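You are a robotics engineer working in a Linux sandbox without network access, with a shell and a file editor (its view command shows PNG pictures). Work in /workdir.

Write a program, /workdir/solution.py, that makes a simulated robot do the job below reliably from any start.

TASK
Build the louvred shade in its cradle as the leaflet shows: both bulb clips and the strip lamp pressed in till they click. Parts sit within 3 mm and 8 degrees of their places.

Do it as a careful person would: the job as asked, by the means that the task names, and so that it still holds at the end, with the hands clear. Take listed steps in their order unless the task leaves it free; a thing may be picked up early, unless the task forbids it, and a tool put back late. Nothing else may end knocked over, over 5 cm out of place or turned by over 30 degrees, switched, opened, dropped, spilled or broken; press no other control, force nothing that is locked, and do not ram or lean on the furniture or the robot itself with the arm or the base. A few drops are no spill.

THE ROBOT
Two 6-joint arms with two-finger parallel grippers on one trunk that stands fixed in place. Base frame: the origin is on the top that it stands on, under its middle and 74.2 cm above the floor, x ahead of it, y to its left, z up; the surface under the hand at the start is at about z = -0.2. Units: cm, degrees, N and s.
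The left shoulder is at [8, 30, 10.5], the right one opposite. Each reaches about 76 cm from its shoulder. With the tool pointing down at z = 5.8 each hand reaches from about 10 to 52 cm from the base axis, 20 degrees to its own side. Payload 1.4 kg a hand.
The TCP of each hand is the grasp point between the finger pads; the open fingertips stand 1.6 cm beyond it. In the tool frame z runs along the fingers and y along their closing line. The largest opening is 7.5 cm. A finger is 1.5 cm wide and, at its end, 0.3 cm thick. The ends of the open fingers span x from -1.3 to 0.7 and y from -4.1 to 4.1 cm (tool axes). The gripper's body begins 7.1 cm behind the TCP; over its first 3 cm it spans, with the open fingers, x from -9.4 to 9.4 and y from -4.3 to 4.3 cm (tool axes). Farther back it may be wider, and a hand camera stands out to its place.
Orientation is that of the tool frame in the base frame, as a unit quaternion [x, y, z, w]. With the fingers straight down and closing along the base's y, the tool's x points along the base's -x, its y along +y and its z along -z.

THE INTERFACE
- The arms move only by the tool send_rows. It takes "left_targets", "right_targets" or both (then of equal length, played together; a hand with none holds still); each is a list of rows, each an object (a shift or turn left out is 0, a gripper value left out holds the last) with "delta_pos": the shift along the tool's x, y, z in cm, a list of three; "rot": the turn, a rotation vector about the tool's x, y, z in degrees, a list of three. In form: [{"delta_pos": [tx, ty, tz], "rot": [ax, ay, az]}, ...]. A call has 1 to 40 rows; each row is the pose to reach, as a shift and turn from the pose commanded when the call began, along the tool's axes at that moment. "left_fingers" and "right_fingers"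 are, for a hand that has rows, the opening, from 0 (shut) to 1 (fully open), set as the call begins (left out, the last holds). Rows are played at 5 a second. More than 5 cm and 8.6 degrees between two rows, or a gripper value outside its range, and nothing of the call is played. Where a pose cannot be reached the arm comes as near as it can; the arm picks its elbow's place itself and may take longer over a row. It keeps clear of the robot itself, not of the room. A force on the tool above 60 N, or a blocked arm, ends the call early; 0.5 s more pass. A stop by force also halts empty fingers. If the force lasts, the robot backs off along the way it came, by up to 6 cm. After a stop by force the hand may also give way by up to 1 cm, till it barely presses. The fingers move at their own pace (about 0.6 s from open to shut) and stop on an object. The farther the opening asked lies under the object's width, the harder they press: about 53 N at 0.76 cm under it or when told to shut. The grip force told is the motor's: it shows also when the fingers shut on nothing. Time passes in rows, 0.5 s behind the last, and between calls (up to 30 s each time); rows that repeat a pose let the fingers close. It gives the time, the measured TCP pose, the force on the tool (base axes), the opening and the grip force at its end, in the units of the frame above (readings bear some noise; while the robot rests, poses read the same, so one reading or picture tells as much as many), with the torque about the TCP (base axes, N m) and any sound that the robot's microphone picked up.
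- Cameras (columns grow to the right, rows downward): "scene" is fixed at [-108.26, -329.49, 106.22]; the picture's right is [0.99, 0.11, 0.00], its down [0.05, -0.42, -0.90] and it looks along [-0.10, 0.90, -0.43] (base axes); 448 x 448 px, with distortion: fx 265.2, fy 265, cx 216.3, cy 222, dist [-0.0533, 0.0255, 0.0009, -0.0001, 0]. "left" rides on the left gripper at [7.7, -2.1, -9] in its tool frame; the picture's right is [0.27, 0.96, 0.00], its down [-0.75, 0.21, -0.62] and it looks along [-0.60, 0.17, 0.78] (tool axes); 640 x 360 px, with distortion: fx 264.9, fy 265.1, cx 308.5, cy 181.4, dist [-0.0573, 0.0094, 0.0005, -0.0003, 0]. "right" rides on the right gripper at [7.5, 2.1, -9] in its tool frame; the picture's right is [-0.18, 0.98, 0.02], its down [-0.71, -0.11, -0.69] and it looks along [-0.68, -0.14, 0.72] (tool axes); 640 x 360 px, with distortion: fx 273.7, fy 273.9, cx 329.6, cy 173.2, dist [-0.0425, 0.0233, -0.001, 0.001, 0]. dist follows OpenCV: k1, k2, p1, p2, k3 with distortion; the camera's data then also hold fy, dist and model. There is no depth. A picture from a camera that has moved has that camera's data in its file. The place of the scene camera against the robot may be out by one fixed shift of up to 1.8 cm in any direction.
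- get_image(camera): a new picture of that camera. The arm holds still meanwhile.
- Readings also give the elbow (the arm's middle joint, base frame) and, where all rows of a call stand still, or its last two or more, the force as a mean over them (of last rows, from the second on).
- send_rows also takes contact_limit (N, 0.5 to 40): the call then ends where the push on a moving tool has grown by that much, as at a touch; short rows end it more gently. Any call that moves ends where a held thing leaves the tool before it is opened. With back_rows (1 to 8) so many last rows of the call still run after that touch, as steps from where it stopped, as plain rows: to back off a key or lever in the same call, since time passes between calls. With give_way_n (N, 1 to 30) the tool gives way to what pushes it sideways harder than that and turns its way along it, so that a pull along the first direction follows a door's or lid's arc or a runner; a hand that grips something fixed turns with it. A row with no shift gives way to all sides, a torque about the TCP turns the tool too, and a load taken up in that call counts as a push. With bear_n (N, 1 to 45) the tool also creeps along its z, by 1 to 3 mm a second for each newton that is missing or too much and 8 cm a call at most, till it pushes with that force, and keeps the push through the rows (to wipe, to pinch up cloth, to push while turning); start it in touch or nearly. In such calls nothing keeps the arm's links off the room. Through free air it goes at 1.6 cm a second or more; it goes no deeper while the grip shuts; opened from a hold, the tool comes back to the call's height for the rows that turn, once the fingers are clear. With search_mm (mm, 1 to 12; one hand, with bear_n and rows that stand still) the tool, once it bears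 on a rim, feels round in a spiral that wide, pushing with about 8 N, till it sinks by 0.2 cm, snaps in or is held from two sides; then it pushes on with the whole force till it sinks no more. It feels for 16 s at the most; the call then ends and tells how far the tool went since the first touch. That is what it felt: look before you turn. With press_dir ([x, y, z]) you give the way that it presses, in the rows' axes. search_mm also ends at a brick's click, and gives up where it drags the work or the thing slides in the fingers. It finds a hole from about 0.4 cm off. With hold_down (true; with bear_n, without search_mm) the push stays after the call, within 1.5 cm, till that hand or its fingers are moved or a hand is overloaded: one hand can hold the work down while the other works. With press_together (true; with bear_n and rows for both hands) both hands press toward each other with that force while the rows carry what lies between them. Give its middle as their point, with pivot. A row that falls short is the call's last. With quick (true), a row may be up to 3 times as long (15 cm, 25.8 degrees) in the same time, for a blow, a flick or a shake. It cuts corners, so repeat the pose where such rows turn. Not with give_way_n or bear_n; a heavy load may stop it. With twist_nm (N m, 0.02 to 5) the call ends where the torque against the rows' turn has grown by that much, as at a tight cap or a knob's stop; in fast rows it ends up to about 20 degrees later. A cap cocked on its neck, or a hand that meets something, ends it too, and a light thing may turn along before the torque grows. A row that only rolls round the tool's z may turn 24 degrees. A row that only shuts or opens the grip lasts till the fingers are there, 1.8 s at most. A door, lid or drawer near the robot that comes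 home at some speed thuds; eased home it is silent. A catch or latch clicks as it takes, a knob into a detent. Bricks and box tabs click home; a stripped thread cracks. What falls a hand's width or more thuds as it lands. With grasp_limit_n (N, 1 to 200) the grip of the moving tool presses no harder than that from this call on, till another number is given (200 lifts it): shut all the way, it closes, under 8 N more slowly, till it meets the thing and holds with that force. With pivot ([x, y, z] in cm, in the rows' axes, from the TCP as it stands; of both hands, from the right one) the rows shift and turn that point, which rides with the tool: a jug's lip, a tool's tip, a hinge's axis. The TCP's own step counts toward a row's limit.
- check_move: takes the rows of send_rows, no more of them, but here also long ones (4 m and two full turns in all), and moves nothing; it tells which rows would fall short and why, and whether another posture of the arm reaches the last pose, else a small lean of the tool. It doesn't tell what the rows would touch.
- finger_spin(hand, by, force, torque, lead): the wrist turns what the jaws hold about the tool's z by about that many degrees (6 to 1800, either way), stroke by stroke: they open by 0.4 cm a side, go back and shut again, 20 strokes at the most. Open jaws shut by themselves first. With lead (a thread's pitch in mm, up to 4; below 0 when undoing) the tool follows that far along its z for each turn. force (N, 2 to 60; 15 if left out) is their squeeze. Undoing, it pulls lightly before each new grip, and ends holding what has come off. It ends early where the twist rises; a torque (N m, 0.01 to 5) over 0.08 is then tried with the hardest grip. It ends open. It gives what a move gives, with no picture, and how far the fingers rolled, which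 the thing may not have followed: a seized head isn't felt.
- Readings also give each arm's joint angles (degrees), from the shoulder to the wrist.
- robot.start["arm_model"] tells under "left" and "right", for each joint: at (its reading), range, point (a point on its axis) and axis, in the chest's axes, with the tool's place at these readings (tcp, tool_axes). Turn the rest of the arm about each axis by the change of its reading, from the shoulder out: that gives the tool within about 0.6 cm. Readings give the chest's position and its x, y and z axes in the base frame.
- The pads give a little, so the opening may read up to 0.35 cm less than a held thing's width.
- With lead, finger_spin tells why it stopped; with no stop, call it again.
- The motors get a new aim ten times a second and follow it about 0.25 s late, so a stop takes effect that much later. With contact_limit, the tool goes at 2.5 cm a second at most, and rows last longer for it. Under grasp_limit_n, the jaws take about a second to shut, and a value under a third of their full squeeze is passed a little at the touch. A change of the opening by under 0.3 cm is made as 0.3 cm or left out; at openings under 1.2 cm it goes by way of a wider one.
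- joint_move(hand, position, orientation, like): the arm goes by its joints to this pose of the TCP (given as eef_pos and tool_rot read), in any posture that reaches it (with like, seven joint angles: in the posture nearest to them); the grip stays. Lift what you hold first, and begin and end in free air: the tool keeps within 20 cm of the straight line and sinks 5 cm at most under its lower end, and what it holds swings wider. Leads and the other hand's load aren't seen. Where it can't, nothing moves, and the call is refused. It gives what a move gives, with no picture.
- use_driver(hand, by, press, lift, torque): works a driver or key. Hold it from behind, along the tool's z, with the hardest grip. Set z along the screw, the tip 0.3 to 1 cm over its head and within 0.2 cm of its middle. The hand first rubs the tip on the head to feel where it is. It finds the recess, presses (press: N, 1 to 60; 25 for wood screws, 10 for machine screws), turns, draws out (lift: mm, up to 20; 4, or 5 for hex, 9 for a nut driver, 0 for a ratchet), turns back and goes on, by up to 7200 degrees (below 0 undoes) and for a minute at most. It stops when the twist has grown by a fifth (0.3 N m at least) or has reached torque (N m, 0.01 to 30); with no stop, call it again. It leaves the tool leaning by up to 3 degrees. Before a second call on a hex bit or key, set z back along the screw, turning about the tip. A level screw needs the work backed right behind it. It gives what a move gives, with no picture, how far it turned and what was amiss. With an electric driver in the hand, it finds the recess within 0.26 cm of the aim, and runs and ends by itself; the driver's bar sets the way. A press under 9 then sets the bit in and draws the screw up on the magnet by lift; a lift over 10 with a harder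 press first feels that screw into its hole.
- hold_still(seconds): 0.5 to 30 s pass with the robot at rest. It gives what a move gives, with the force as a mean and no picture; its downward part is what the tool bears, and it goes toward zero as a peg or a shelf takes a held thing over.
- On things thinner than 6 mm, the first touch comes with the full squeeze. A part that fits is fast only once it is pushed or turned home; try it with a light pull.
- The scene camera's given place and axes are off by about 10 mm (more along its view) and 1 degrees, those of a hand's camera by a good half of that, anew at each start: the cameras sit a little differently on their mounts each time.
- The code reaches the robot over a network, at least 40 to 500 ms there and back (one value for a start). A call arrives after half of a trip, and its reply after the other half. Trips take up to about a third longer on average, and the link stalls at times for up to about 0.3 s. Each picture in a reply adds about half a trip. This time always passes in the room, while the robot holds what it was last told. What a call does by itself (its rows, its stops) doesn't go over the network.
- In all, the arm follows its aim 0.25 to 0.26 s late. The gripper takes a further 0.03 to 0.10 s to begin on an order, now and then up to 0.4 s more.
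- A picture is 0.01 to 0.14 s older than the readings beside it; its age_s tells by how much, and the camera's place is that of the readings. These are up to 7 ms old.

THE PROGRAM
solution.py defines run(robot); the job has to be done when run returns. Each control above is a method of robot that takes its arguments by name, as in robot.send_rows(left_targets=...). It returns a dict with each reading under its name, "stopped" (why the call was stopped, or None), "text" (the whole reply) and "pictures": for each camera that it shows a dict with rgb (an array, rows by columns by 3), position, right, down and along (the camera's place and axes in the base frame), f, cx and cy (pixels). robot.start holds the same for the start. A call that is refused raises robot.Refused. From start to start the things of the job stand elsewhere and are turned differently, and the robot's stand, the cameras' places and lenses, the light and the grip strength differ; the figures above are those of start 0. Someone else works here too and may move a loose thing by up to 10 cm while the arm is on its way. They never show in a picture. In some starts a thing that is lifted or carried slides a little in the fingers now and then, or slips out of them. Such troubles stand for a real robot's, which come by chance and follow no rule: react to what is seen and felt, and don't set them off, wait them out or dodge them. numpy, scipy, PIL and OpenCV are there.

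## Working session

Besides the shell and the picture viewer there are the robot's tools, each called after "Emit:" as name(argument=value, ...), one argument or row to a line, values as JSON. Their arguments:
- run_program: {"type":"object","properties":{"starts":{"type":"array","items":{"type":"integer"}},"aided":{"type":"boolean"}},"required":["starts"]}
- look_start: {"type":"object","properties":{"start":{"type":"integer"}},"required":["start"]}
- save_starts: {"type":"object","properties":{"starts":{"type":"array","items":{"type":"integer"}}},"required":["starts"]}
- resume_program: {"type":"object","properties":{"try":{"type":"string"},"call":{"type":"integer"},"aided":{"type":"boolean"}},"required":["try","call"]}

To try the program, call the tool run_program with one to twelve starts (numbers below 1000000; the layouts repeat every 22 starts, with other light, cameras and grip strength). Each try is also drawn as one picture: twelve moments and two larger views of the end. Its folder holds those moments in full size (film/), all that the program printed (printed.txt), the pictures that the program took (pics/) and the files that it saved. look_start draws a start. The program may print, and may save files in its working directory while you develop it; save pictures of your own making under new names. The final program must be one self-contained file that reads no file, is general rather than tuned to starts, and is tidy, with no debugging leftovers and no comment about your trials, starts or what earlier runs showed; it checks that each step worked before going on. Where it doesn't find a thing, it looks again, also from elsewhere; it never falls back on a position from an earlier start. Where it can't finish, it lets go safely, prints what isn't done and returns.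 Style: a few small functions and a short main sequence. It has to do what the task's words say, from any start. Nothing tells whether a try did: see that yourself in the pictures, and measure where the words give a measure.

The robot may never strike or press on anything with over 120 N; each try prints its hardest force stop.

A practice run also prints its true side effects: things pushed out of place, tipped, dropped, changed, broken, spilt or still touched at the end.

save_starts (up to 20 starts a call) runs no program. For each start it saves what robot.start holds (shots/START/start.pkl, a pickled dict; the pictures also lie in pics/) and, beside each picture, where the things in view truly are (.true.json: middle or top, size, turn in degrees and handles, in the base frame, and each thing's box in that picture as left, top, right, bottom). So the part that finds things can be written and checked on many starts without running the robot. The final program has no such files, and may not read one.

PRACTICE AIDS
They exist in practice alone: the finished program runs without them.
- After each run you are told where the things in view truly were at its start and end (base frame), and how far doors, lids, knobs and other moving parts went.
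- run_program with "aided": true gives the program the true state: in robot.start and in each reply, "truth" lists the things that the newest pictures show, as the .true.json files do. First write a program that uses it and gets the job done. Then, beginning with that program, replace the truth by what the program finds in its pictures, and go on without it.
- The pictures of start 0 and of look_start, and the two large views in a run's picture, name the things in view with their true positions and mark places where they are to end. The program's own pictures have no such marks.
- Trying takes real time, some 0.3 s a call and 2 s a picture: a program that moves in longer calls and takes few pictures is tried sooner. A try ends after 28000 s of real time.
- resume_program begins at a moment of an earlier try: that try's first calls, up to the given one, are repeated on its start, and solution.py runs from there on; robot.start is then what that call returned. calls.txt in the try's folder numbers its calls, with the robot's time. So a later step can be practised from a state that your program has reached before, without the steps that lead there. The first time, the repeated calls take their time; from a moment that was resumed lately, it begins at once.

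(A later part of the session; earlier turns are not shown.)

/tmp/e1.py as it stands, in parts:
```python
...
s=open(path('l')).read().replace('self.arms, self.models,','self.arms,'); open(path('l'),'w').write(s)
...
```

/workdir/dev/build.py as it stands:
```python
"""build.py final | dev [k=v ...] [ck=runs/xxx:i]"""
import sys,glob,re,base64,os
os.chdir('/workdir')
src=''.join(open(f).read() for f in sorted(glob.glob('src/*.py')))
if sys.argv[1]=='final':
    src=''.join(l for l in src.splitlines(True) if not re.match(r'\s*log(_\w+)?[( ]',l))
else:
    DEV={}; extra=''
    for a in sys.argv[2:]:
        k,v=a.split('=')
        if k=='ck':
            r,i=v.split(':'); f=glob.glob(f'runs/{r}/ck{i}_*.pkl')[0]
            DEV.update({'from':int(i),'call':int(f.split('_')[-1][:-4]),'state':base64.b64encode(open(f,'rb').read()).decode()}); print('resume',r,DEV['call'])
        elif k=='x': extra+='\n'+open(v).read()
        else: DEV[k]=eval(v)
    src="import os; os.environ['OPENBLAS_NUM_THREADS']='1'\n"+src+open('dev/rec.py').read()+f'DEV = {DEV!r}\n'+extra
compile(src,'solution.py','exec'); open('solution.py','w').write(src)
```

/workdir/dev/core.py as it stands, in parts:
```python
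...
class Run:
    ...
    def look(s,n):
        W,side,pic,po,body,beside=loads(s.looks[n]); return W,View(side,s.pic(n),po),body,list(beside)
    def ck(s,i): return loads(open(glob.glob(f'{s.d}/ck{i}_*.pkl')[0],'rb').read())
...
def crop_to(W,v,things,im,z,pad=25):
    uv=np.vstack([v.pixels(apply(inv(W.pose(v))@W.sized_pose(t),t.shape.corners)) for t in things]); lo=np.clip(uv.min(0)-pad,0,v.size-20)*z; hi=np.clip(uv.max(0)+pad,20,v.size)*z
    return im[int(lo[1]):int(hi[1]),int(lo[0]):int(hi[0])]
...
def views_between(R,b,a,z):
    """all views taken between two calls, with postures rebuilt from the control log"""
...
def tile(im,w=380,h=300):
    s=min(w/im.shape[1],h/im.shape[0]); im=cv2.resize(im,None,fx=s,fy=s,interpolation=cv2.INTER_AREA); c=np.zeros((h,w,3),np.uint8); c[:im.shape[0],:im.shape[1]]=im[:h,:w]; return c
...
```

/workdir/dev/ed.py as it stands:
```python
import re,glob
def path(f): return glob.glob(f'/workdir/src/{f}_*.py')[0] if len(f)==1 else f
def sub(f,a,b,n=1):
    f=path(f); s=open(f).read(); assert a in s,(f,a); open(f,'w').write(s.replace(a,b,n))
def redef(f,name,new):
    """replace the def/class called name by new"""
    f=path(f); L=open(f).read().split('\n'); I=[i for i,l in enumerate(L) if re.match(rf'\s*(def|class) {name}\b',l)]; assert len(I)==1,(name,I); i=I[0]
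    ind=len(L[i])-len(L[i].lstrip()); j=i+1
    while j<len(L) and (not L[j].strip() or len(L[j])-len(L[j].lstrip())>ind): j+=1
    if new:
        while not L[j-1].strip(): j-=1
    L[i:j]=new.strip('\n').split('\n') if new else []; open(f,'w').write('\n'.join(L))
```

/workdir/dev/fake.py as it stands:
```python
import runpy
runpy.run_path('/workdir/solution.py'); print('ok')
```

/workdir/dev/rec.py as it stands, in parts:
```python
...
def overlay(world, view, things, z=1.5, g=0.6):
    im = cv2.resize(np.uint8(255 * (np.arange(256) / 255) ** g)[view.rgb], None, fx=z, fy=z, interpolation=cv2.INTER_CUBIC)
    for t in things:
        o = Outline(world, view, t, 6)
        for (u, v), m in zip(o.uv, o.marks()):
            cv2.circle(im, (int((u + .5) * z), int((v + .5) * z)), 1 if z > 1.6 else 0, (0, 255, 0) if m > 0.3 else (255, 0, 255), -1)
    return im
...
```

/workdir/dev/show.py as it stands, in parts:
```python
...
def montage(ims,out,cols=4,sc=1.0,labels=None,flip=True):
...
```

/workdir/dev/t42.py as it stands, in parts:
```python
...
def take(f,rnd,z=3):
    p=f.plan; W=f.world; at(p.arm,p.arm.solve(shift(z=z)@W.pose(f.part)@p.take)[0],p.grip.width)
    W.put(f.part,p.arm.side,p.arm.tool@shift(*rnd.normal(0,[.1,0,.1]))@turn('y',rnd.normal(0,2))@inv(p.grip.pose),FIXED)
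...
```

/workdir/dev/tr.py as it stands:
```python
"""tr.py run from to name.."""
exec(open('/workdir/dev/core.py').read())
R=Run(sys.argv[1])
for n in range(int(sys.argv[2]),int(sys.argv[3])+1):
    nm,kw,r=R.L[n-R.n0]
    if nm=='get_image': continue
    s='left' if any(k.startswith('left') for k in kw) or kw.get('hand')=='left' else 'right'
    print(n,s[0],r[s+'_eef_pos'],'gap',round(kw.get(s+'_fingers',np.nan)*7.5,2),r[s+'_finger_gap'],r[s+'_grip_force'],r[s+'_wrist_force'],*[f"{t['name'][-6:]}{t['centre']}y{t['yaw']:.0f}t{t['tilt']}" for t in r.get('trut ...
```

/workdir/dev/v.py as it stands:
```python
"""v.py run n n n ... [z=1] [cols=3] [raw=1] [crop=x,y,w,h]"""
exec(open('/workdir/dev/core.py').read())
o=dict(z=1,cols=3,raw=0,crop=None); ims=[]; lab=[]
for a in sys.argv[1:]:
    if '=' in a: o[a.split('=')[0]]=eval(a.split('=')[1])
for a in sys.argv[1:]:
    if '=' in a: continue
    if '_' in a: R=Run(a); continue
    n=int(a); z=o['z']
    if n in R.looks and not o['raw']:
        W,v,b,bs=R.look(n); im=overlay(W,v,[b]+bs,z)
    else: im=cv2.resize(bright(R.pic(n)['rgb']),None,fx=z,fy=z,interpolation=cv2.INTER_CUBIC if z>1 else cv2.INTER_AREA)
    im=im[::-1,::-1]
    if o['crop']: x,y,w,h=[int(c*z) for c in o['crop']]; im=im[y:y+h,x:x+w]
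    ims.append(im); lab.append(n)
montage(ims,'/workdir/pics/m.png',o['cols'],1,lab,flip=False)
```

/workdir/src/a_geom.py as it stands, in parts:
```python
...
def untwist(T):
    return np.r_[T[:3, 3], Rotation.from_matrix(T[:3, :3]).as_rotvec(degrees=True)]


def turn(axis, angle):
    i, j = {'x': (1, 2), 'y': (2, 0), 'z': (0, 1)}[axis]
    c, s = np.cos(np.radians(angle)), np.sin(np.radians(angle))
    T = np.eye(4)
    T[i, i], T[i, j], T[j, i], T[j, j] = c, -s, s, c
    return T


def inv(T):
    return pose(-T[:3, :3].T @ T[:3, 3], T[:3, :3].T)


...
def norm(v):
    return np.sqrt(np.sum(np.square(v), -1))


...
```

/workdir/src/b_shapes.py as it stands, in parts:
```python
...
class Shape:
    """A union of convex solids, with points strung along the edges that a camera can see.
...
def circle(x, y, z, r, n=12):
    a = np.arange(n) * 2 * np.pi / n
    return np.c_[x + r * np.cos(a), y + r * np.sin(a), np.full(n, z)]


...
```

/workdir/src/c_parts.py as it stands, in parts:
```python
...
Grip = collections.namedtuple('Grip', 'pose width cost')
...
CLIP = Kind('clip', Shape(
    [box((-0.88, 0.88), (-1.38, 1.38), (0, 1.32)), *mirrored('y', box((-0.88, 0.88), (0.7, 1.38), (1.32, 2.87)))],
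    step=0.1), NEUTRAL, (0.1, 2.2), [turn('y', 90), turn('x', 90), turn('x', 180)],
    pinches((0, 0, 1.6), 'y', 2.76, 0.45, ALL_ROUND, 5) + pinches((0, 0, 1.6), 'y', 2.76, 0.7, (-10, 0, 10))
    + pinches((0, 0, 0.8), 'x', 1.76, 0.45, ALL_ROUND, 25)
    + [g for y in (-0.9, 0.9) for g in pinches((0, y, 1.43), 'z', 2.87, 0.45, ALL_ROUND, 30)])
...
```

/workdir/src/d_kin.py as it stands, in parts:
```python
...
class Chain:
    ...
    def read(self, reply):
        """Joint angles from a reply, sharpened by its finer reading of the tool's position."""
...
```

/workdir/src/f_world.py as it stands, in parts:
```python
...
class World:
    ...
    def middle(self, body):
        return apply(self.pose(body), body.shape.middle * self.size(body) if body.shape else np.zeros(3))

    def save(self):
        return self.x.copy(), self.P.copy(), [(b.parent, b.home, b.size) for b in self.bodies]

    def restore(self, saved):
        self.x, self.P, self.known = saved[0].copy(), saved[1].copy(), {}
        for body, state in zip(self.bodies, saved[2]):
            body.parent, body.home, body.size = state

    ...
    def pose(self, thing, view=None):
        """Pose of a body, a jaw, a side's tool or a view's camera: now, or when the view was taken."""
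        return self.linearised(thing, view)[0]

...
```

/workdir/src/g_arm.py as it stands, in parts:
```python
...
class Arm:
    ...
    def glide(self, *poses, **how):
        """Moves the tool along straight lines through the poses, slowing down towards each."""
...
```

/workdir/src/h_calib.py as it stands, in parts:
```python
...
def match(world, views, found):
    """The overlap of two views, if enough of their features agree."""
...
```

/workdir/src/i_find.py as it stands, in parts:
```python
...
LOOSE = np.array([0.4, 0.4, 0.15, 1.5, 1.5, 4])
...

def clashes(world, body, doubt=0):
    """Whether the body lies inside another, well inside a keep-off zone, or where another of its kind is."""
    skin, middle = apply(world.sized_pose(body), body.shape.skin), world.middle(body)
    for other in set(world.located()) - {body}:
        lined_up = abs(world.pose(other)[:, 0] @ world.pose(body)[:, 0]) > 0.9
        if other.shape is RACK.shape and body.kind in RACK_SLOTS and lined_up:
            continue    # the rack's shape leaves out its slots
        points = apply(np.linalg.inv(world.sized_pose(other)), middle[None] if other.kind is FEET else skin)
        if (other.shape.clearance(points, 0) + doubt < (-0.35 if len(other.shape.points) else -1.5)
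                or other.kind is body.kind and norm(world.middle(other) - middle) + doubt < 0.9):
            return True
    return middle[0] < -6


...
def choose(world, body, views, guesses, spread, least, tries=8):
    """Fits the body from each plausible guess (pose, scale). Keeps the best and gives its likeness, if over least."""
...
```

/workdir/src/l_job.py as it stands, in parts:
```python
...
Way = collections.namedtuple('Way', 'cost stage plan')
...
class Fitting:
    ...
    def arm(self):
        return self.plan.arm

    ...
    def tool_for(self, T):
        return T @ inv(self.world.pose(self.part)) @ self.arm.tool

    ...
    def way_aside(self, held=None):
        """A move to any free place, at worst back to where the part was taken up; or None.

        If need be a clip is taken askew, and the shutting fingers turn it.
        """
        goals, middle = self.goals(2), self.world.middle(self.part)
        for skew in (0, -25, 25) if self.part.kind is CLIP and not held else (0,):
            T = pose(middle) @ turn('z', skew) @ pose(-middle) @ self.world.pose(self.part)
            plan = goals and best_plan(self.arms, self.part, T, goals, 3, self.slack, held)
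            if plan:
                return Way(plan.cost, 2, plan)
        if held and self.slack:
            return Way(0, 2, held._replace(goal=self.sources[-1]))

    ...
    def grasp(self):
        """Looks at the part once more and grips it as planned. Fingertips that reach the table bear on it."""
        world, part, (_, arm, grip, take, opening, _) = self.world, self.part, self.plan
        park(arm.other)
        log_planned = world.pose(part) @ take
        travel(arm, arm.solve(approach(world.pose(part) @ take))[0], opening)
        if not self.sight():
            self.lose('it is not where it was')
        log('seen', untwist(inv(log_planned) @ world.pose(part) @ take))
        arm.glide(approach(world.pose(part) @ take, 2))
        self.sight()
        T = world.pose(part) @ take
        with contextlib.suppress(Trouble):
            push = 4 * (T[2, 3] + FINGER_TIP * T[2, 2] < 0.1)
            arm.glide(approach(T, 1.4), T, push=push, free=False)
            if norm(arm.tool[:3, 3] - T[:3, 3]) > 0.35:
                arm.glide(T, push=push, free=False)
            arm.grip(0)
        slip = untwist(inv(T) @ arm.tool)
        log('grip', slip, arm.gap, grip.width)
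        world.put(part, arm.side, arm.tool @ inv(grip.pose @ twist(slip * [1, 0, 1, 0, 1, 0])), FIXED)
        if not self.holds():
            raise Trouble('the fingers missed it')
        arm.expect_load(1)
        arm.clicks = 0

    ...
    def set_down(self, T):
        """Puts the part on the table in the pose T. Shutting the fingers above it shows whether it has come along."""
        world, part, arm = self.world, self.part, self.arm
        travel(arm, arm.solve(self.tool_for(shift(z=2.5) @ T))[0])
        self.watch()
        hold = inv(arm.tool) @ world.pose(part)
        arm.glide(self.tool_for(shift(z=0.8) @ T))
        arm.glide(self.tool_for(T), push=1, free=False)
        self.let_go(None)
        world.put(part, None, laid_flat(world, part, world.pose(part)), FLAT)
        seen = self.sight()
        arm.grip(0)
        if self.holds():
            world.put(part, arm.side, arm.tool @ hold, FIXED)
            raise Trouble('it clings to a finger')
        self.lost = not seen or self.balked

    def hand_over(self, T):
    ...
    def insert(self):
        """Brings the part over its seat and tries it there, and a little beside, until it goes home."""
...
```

```bash
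cd /workdir && python dev/tr.py 036_start161 160 176 clip | cut -c1-40,60-170;  python dev/tr.py 036_start161 590 601 clip | cut -c1-6,85-170; python dev/v.py 036_start161 159 166 168 174 587 593 595 601 z=1.3 cols=4 crop=170,90,300,270
```

```text
160 r [19.51, -15.2, 2.89] gap nan 4.74 ] b clip[19.3, -14.8, 0.5]y116t90
162 r [19.23, -15.05, 1.8] gap nan 4.71 ] b clip[19.3, -14.8, 0.5]y116t90
163 r [19.24, -15.05, 1.79] gap nan 4.71.0] b clip[19.3, -14.8, 0.5]y116t90
164 r [19.31, -14.78, 1.75] gap 0.0 2.68.7] b clip[19.3, -14.6, 0.5]y82t90
165 r [19.11, -15.15, 5.13] gap nan 2.682.8] b clip[19.0, -14.9, 3.8]y13t89
167 r [22.61, -2.95, 4.18] gap nan 2.68 .1] b clip[22.8, -2.5, 3.5]y-180t91
169 r [22.35, -3.32, 2.23] gap nan 2.68 3] b clip[22.4, -2.8, 1.6]y180t90
170 r [22.46, -3.33, 1.88] gap nan 2.68 4] b clip[22.5, -2.8, 1.2]y-180t90
171 r [22.3, -3.2, 1.91] gap nan 2.68 54] b clip[22.5, -2.8, 1.2]y-180t90
172 r [22.3, -3.2, 1.91] gap 3.78 3.78 05] b clip[21.8, -2.8, 0.9]y-179t90
173 r [21.25, -3.27, 5.66] gap nan 3.78 6] b clip[21.8, -2.8, 0.9]y180t90
175 r [21.29, -3.24, 5.83] gap 0.0 0.0 4] b clip[21.8, -2.8, 0.9]y180t90
176 r [23.26, -36.36, 14.66] gap nan 0.01] b clip[21.8, -2.8, 0.9]y180t90
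590 l 0t180 b clip[21.8, -2.8, 0.9]y180t90
591 l -150t180 b clip[21.9, -2.8, 1.0]y-177t90
592 l ]y-150t180 b clip[22.0, -3.0, 3.9]y-177t90
594 l y-150t180 b clip[16.6, -6.1, 4.5]y-59t156
596 l -150t180 b clip[16.4, -5.8, 2.5]y-60t156
597 l y-150t180 b clip[16.3, -5.7, 1.7]y-60t156
598 l y-150t180 b clip[16.3, -5.7, 1.7]y-60t156
599 l -150t180 b clip[17.0, -5.2, 1.0]y-53t180
600 l y-150t180 b clip[17.1, -5.2, 1.0]y-58t180
```

View /workdir/pics/m.png

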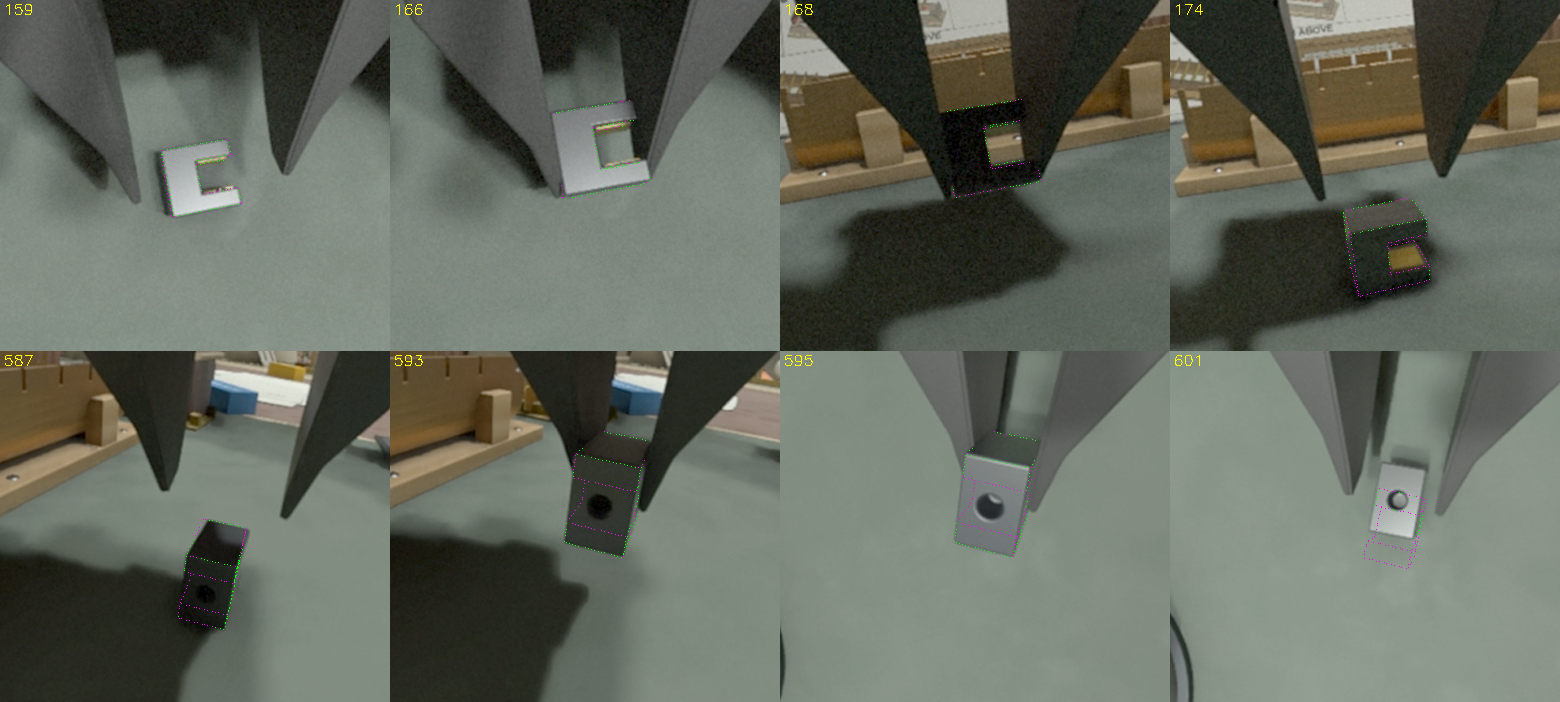

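```bash
cd /workdir && dev/l 036_start161 174 193 'XX' 10; grep -n -A32 "def supports" src/f_world.py; cat > dev/t44.py <<'EOF'
exec(open('/workdir/dev/core.py').read())
log=lambda *a:0; log_found=log
ims=[]
for run,n,a,z,pi in (('036_start161',174,176,193,2),('036_start161',567,569,584,3),('036_start163',428,430,445,3)):
    R=Run(run); b=R.ck(1); W,v,part,_=R.look(n); views=views_between(R,b,a,z)
    for r in (None,0.36,0.4):
        if r: part.shape=Shape(CLIP.shape.solids,[circle(0,0,0,r)],step=0.1)
        T=W.pose(part); st=W.save(); m=part.shape.middle*W.scale; s=[]
        for q in (0,90,180,270):
            s.append(choose(W,part,views,[(T@pose(m)@turn('x',q)@pose(-m),1)],LOOSE,0.0))
            if n==174 and r==.4 and q in(0,180): ims+=[tile(crop_to(W,x,[part],overlay(W,x,[part],4),4,8),220,200) for x in views[:7]]
            W.restore(st)
        print(run,n,r,np.round(s,2))
montage(ims,'/workdir/pics/m.png',7,1,list(range(len(ims))),flip=False)
EOF
python dev/t44.py
```

```text
174   view clip [.31 .28 .24]
175 BELIEF [22.67 -2.91 1.31] [0 1.00 0] TRUE [([21.8, -2.8, .9], 90, [-.4, 2.3])]
175 scan 8 [2.70 2.96 4.11]
193 find clip .40 .38 [22.49 -2.60 1.24]
193 find clip .41 .40 [22.36 -2.71 1.13]
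193 BELIEF [22.51 -2.68 1.31] [0 1.00 0] TRUE [([21.8, -2.8, .9], 90, [-.4, 2.3])]
193 plan 2 right 20.76 20.76 4.61 [24.41 -14.87 .83 -127.3 0 127.3] cpu 75
211:    def supports(self, views, thing):
212-        """How well the pictures bear out all the thing's edges and those of either end (0 by chance, 1 at best)."""
213-        outlines = [Outline(self, view, thing, 6) for view in views]
214-        weights = np.hstack([o.light * [np.ones_like(o.end), o.end < 0, o.end > 0] for o in outlines])
215-        return weights @ np.concatenate([o.marks() for o in outlines]) / (weights.sum(1) + [10, 5, 5])
216-
217-    def support(self, views, thing):
218-        return self.supports(views, thing)[0]
219-
220-
221-class Outline:
222-    """Evidence: the visible edge points of a thing in one view, and the picture's edges near them."""
223-
224-    def __init__(self, world, view, thing, reach):
225-        self.view, self.thing = view, thing
226-        shape, size = thing.shape, world.size(thing)
227-        T = world.pose(thing, view)
228-        M = inv(world.pose(view)) @ T
229-        i = shape.facing(inv(M)[:3, 3] / size)
230-        uv = view.pixels(apply(M, shape.points[i] * size))
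231-        run = view.pixels(apply(M, (shape.points[i] + shape.tangents[i] * shape.step) * size)) - uv
232-        keep = np.diff(np.cumsum(np.minimum(norm(run) / 3, 1)).astype(int), prepend=0) > 0
233-        keep[keep] = world.in_sight(view, apply(T, shape.points[i[keep]] * size), thing)
234-        self.points, self.uv, self.normal = shape.points[i[keep]], uv[keep], unit(run[keep])[:, ::-1] * [1, -1]
235-        crosswise = abs(shape.tangents[i[keep]] @ shape.axis) < 0.7
236-        self.end = np.sign((self.points - shape.middle) @ shape.axis) * crosswise
237-        self.offset, self.clear, self.light = np.zeros((0, 1)), np.zeros((0, 1)), np.zeros(0)
238-        if keep.any():
239-            self.offset, self.clear = view.edges_near(self.uv, self.normal, reach)
240-            self.light = sample(view.light, self.uv)
241-
242-    def marks(self):
243-        hit = np.max(self.clear * np.exp(-0.5 * self.offset ** 2), 1)
036_start161 174 None [0.31 0.41 0.38 0.29]
036_start161 174 0.36 [0.31 0.41 0.38 0.28]
036_start161 174 0.4 [0.32 0.42 0.38 0.28]
036_start161 567 None [0.55 0.5  0.39 0.44]
036_start161 567 0.36 [0.55 0.51 0.39 0.44]
036_start161 567 0.4 [0.55 0.51 0.39 0.44]
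036_start163 428 None [0.51 0.4  0.35 0.43]
036_start163 428 0.36 [0.51 0.4  0.35 0.43]
036_start163 428 0.4 [0.51 0.4  0.35 0.43]
```

View /workdir/pics/m.png

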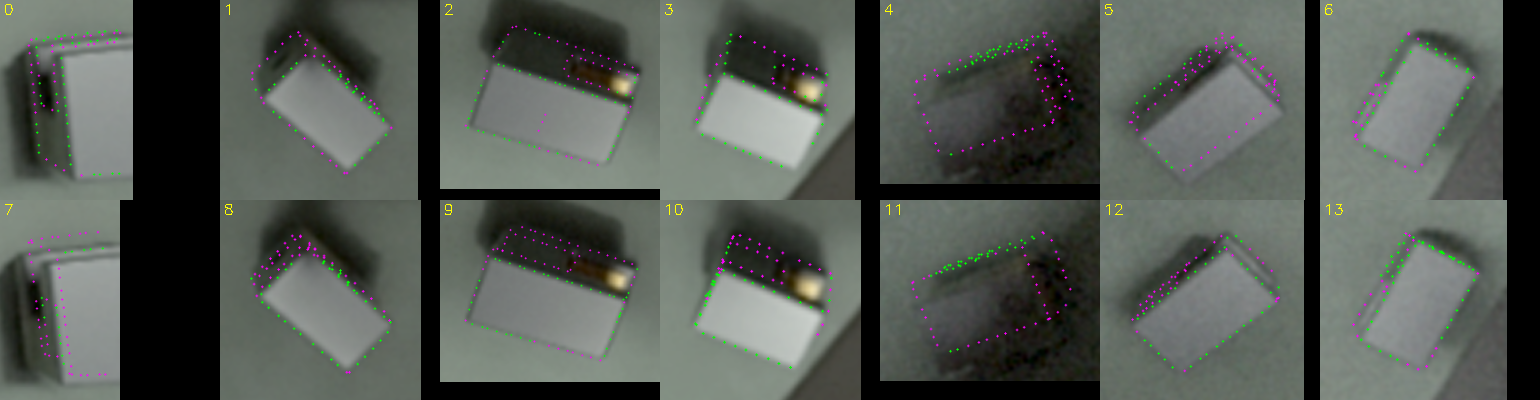

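```bash
cd /workdir && python - <<'EOF'
import sys; sys.path.insert(0,'dev')
from ed import *
sub('l','''        arm.glide(self.tool_for(T), push=1, free=False)
''','''        arm.glide(self.tool_for(T), push=3, free=False)
''')
sub('l','''        self.lost = not seen or self.balked
''','''        self.lost = not seen or self.balked or hides_its_gap(part, self.sources[-1])
''')
sub('i','''def clashes(''','''def hides_its_gap(body, T):
    """Whether it is a clip that looks like a plain block from above, so that it may lie another way round than in T."""
    return body.kind is CLIP and max(abs(T[2, 0]), T[2, 2]) < 0.7


def clashes(''')
sub('l','''            if plan:
                return Way(plan.cost, 2, plan)
''','''            if plan and plan.opening > plan.grip.width + abs(skew) / 25:
                return Way(plan.cost, 2, plan)
''')
sub('l','''        slip = untwist(inv(T) @ arm.tool)
''','''        if abs(take[:3, 1] @ grip.pose[:3, 1]) < 0.95 and arm.gap > grip.width + 0.5:    # taken askew, it has not turned
            grip = Grip(take, arm.gap, 0)
            self.plan = self.plan._replace(grip=grip)
        slip = untwist(inv(T) @ arm.tool)
''')
sub('l','and the shutting fingers turn it.','and the shutting fingers may turn it.')
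EOF
cat > dev/t45.py <<'EOF'
"""searches of clips in earlier logs: quarter-turn scores where the clip was upright"""
exec(open('/workdir/dev/core.py').read())
log=lambda *a:0; log_found=log
import re
for r in sorted(glob.glob('/workdir/runs/0[23]*_start*'))[::-1]:
    if not os.path.exists(r+'/log.txt') or len(glob.glob(r+'/pics/*png'))<20 or r<'/workdir/runs/024': continue
    L=open(r+'/log.txt').read().split('\n'); R=None; last=None
    for i,l in enumerate(L):
        m=re.match(r'(\d+) find clip ([\d.]+) ([\d.]+) \[(\S+) (\S+) (\S+)\]',l)
        if not m or not 1.15<float(m[6])<1.7 or float(m[2])<float(m[3]) or m[1]==last: continue
        last=m[1]; z=int(m[1]); a=[int(x.split()[0]) for x in L[:i] if ' scan ' in x][-1]; nx=[int(x.split()[0]) for x in L[i:] if 'view clip' in x][:1]
        if not nx: continue
        try:
            R=R or Run(os.path.basename(r)); b=R.ck(1); W,v,part,_=R.look(nx[0]); views=views_between(R,b,a,z)
        except Exception as e: continue
        T=W.pose(part); st=W.save(); mm=part.shape.middle*W.scale; s=[]
        th=[t for e in R.L[a:z+1] for t in e[2].get('truth') or [] if 'clip' in t['name'] and norm(np.array(t['centre'][:2])-W.middle(part)[:2])<3]
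        for q in (0,90,180,270):
            s.append(choose(W,part,views,[(T@pose(mm)@turn('x',q)@pose(-mm),1)],LOOSE,0.0)); W.restore(st)
        print(os.path.basename(r),z,T[2,:3].round(0),th[-1]['tilt'] if th else None,np.round(s,2),flush=True)
EOF
timeout 500 python dev/t45.py | head -30
```

```text
036_start163 445 [ 0.  0. -1.] 180 [0.51 0.4  0.36 0.4 ]
036_start161 193 [-1. -0. -0.] 90 [0.49 0.23 0.33 0.28]
036_start161 584 [-0.  1. -0.] 90 [0.55 0.56 0.57 0.41]
036_start161 617 [ 0.  0. -1.] 180 [0.53 0.41 0.37 0.43]
036_start154 249 [-0. -0. -1.] 90 [0.44 0.41 0.34 0.34]
036_start154 282 [-0.  0. -1.] 180 [0.51 0.42 0.34 0.43]
033_start131 237 [ 0.  1. -0.] None [0.05 0.02 0.05 0.03]
028_start128 239 [0. 0. 1.] 0 [0.51 0.36 0.41 0.35]
028_start125 335 [-0.  1. -0.] None [0.25 0.19 0.22 0.21]
028_start125 375 [-0.  1. -0.] None [0.24 0.24 0.33 0.27]
028_start125 655 [-0.  1.  0.] None [0 0 0 0]
028_start125 739 [-0.  1.  0.] None [0.26 0.26 0.   0.19]
027_start101 216 [-0. -0. -1.] 90 [0.46 0.38 0.27 0.39]
027_start101 314 [0. 0. 1.] 0 [0.51 0.33 0.41 0.34]
025_start50 249 [ 0. -0.  1.] 0 [0.36 0.33 0.35 0.26]
```

```bash
cd /workdir && python dev/build.py dev troubles=14 && python dev/fake.py 2>&1 | tail -3; cp -r src bak/src_037; df -h /workdir | tail -1; du -sh runs
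```

```text
ok
/dev/vda        252G  7.3G   74G   9% /
5.8G	runs
```

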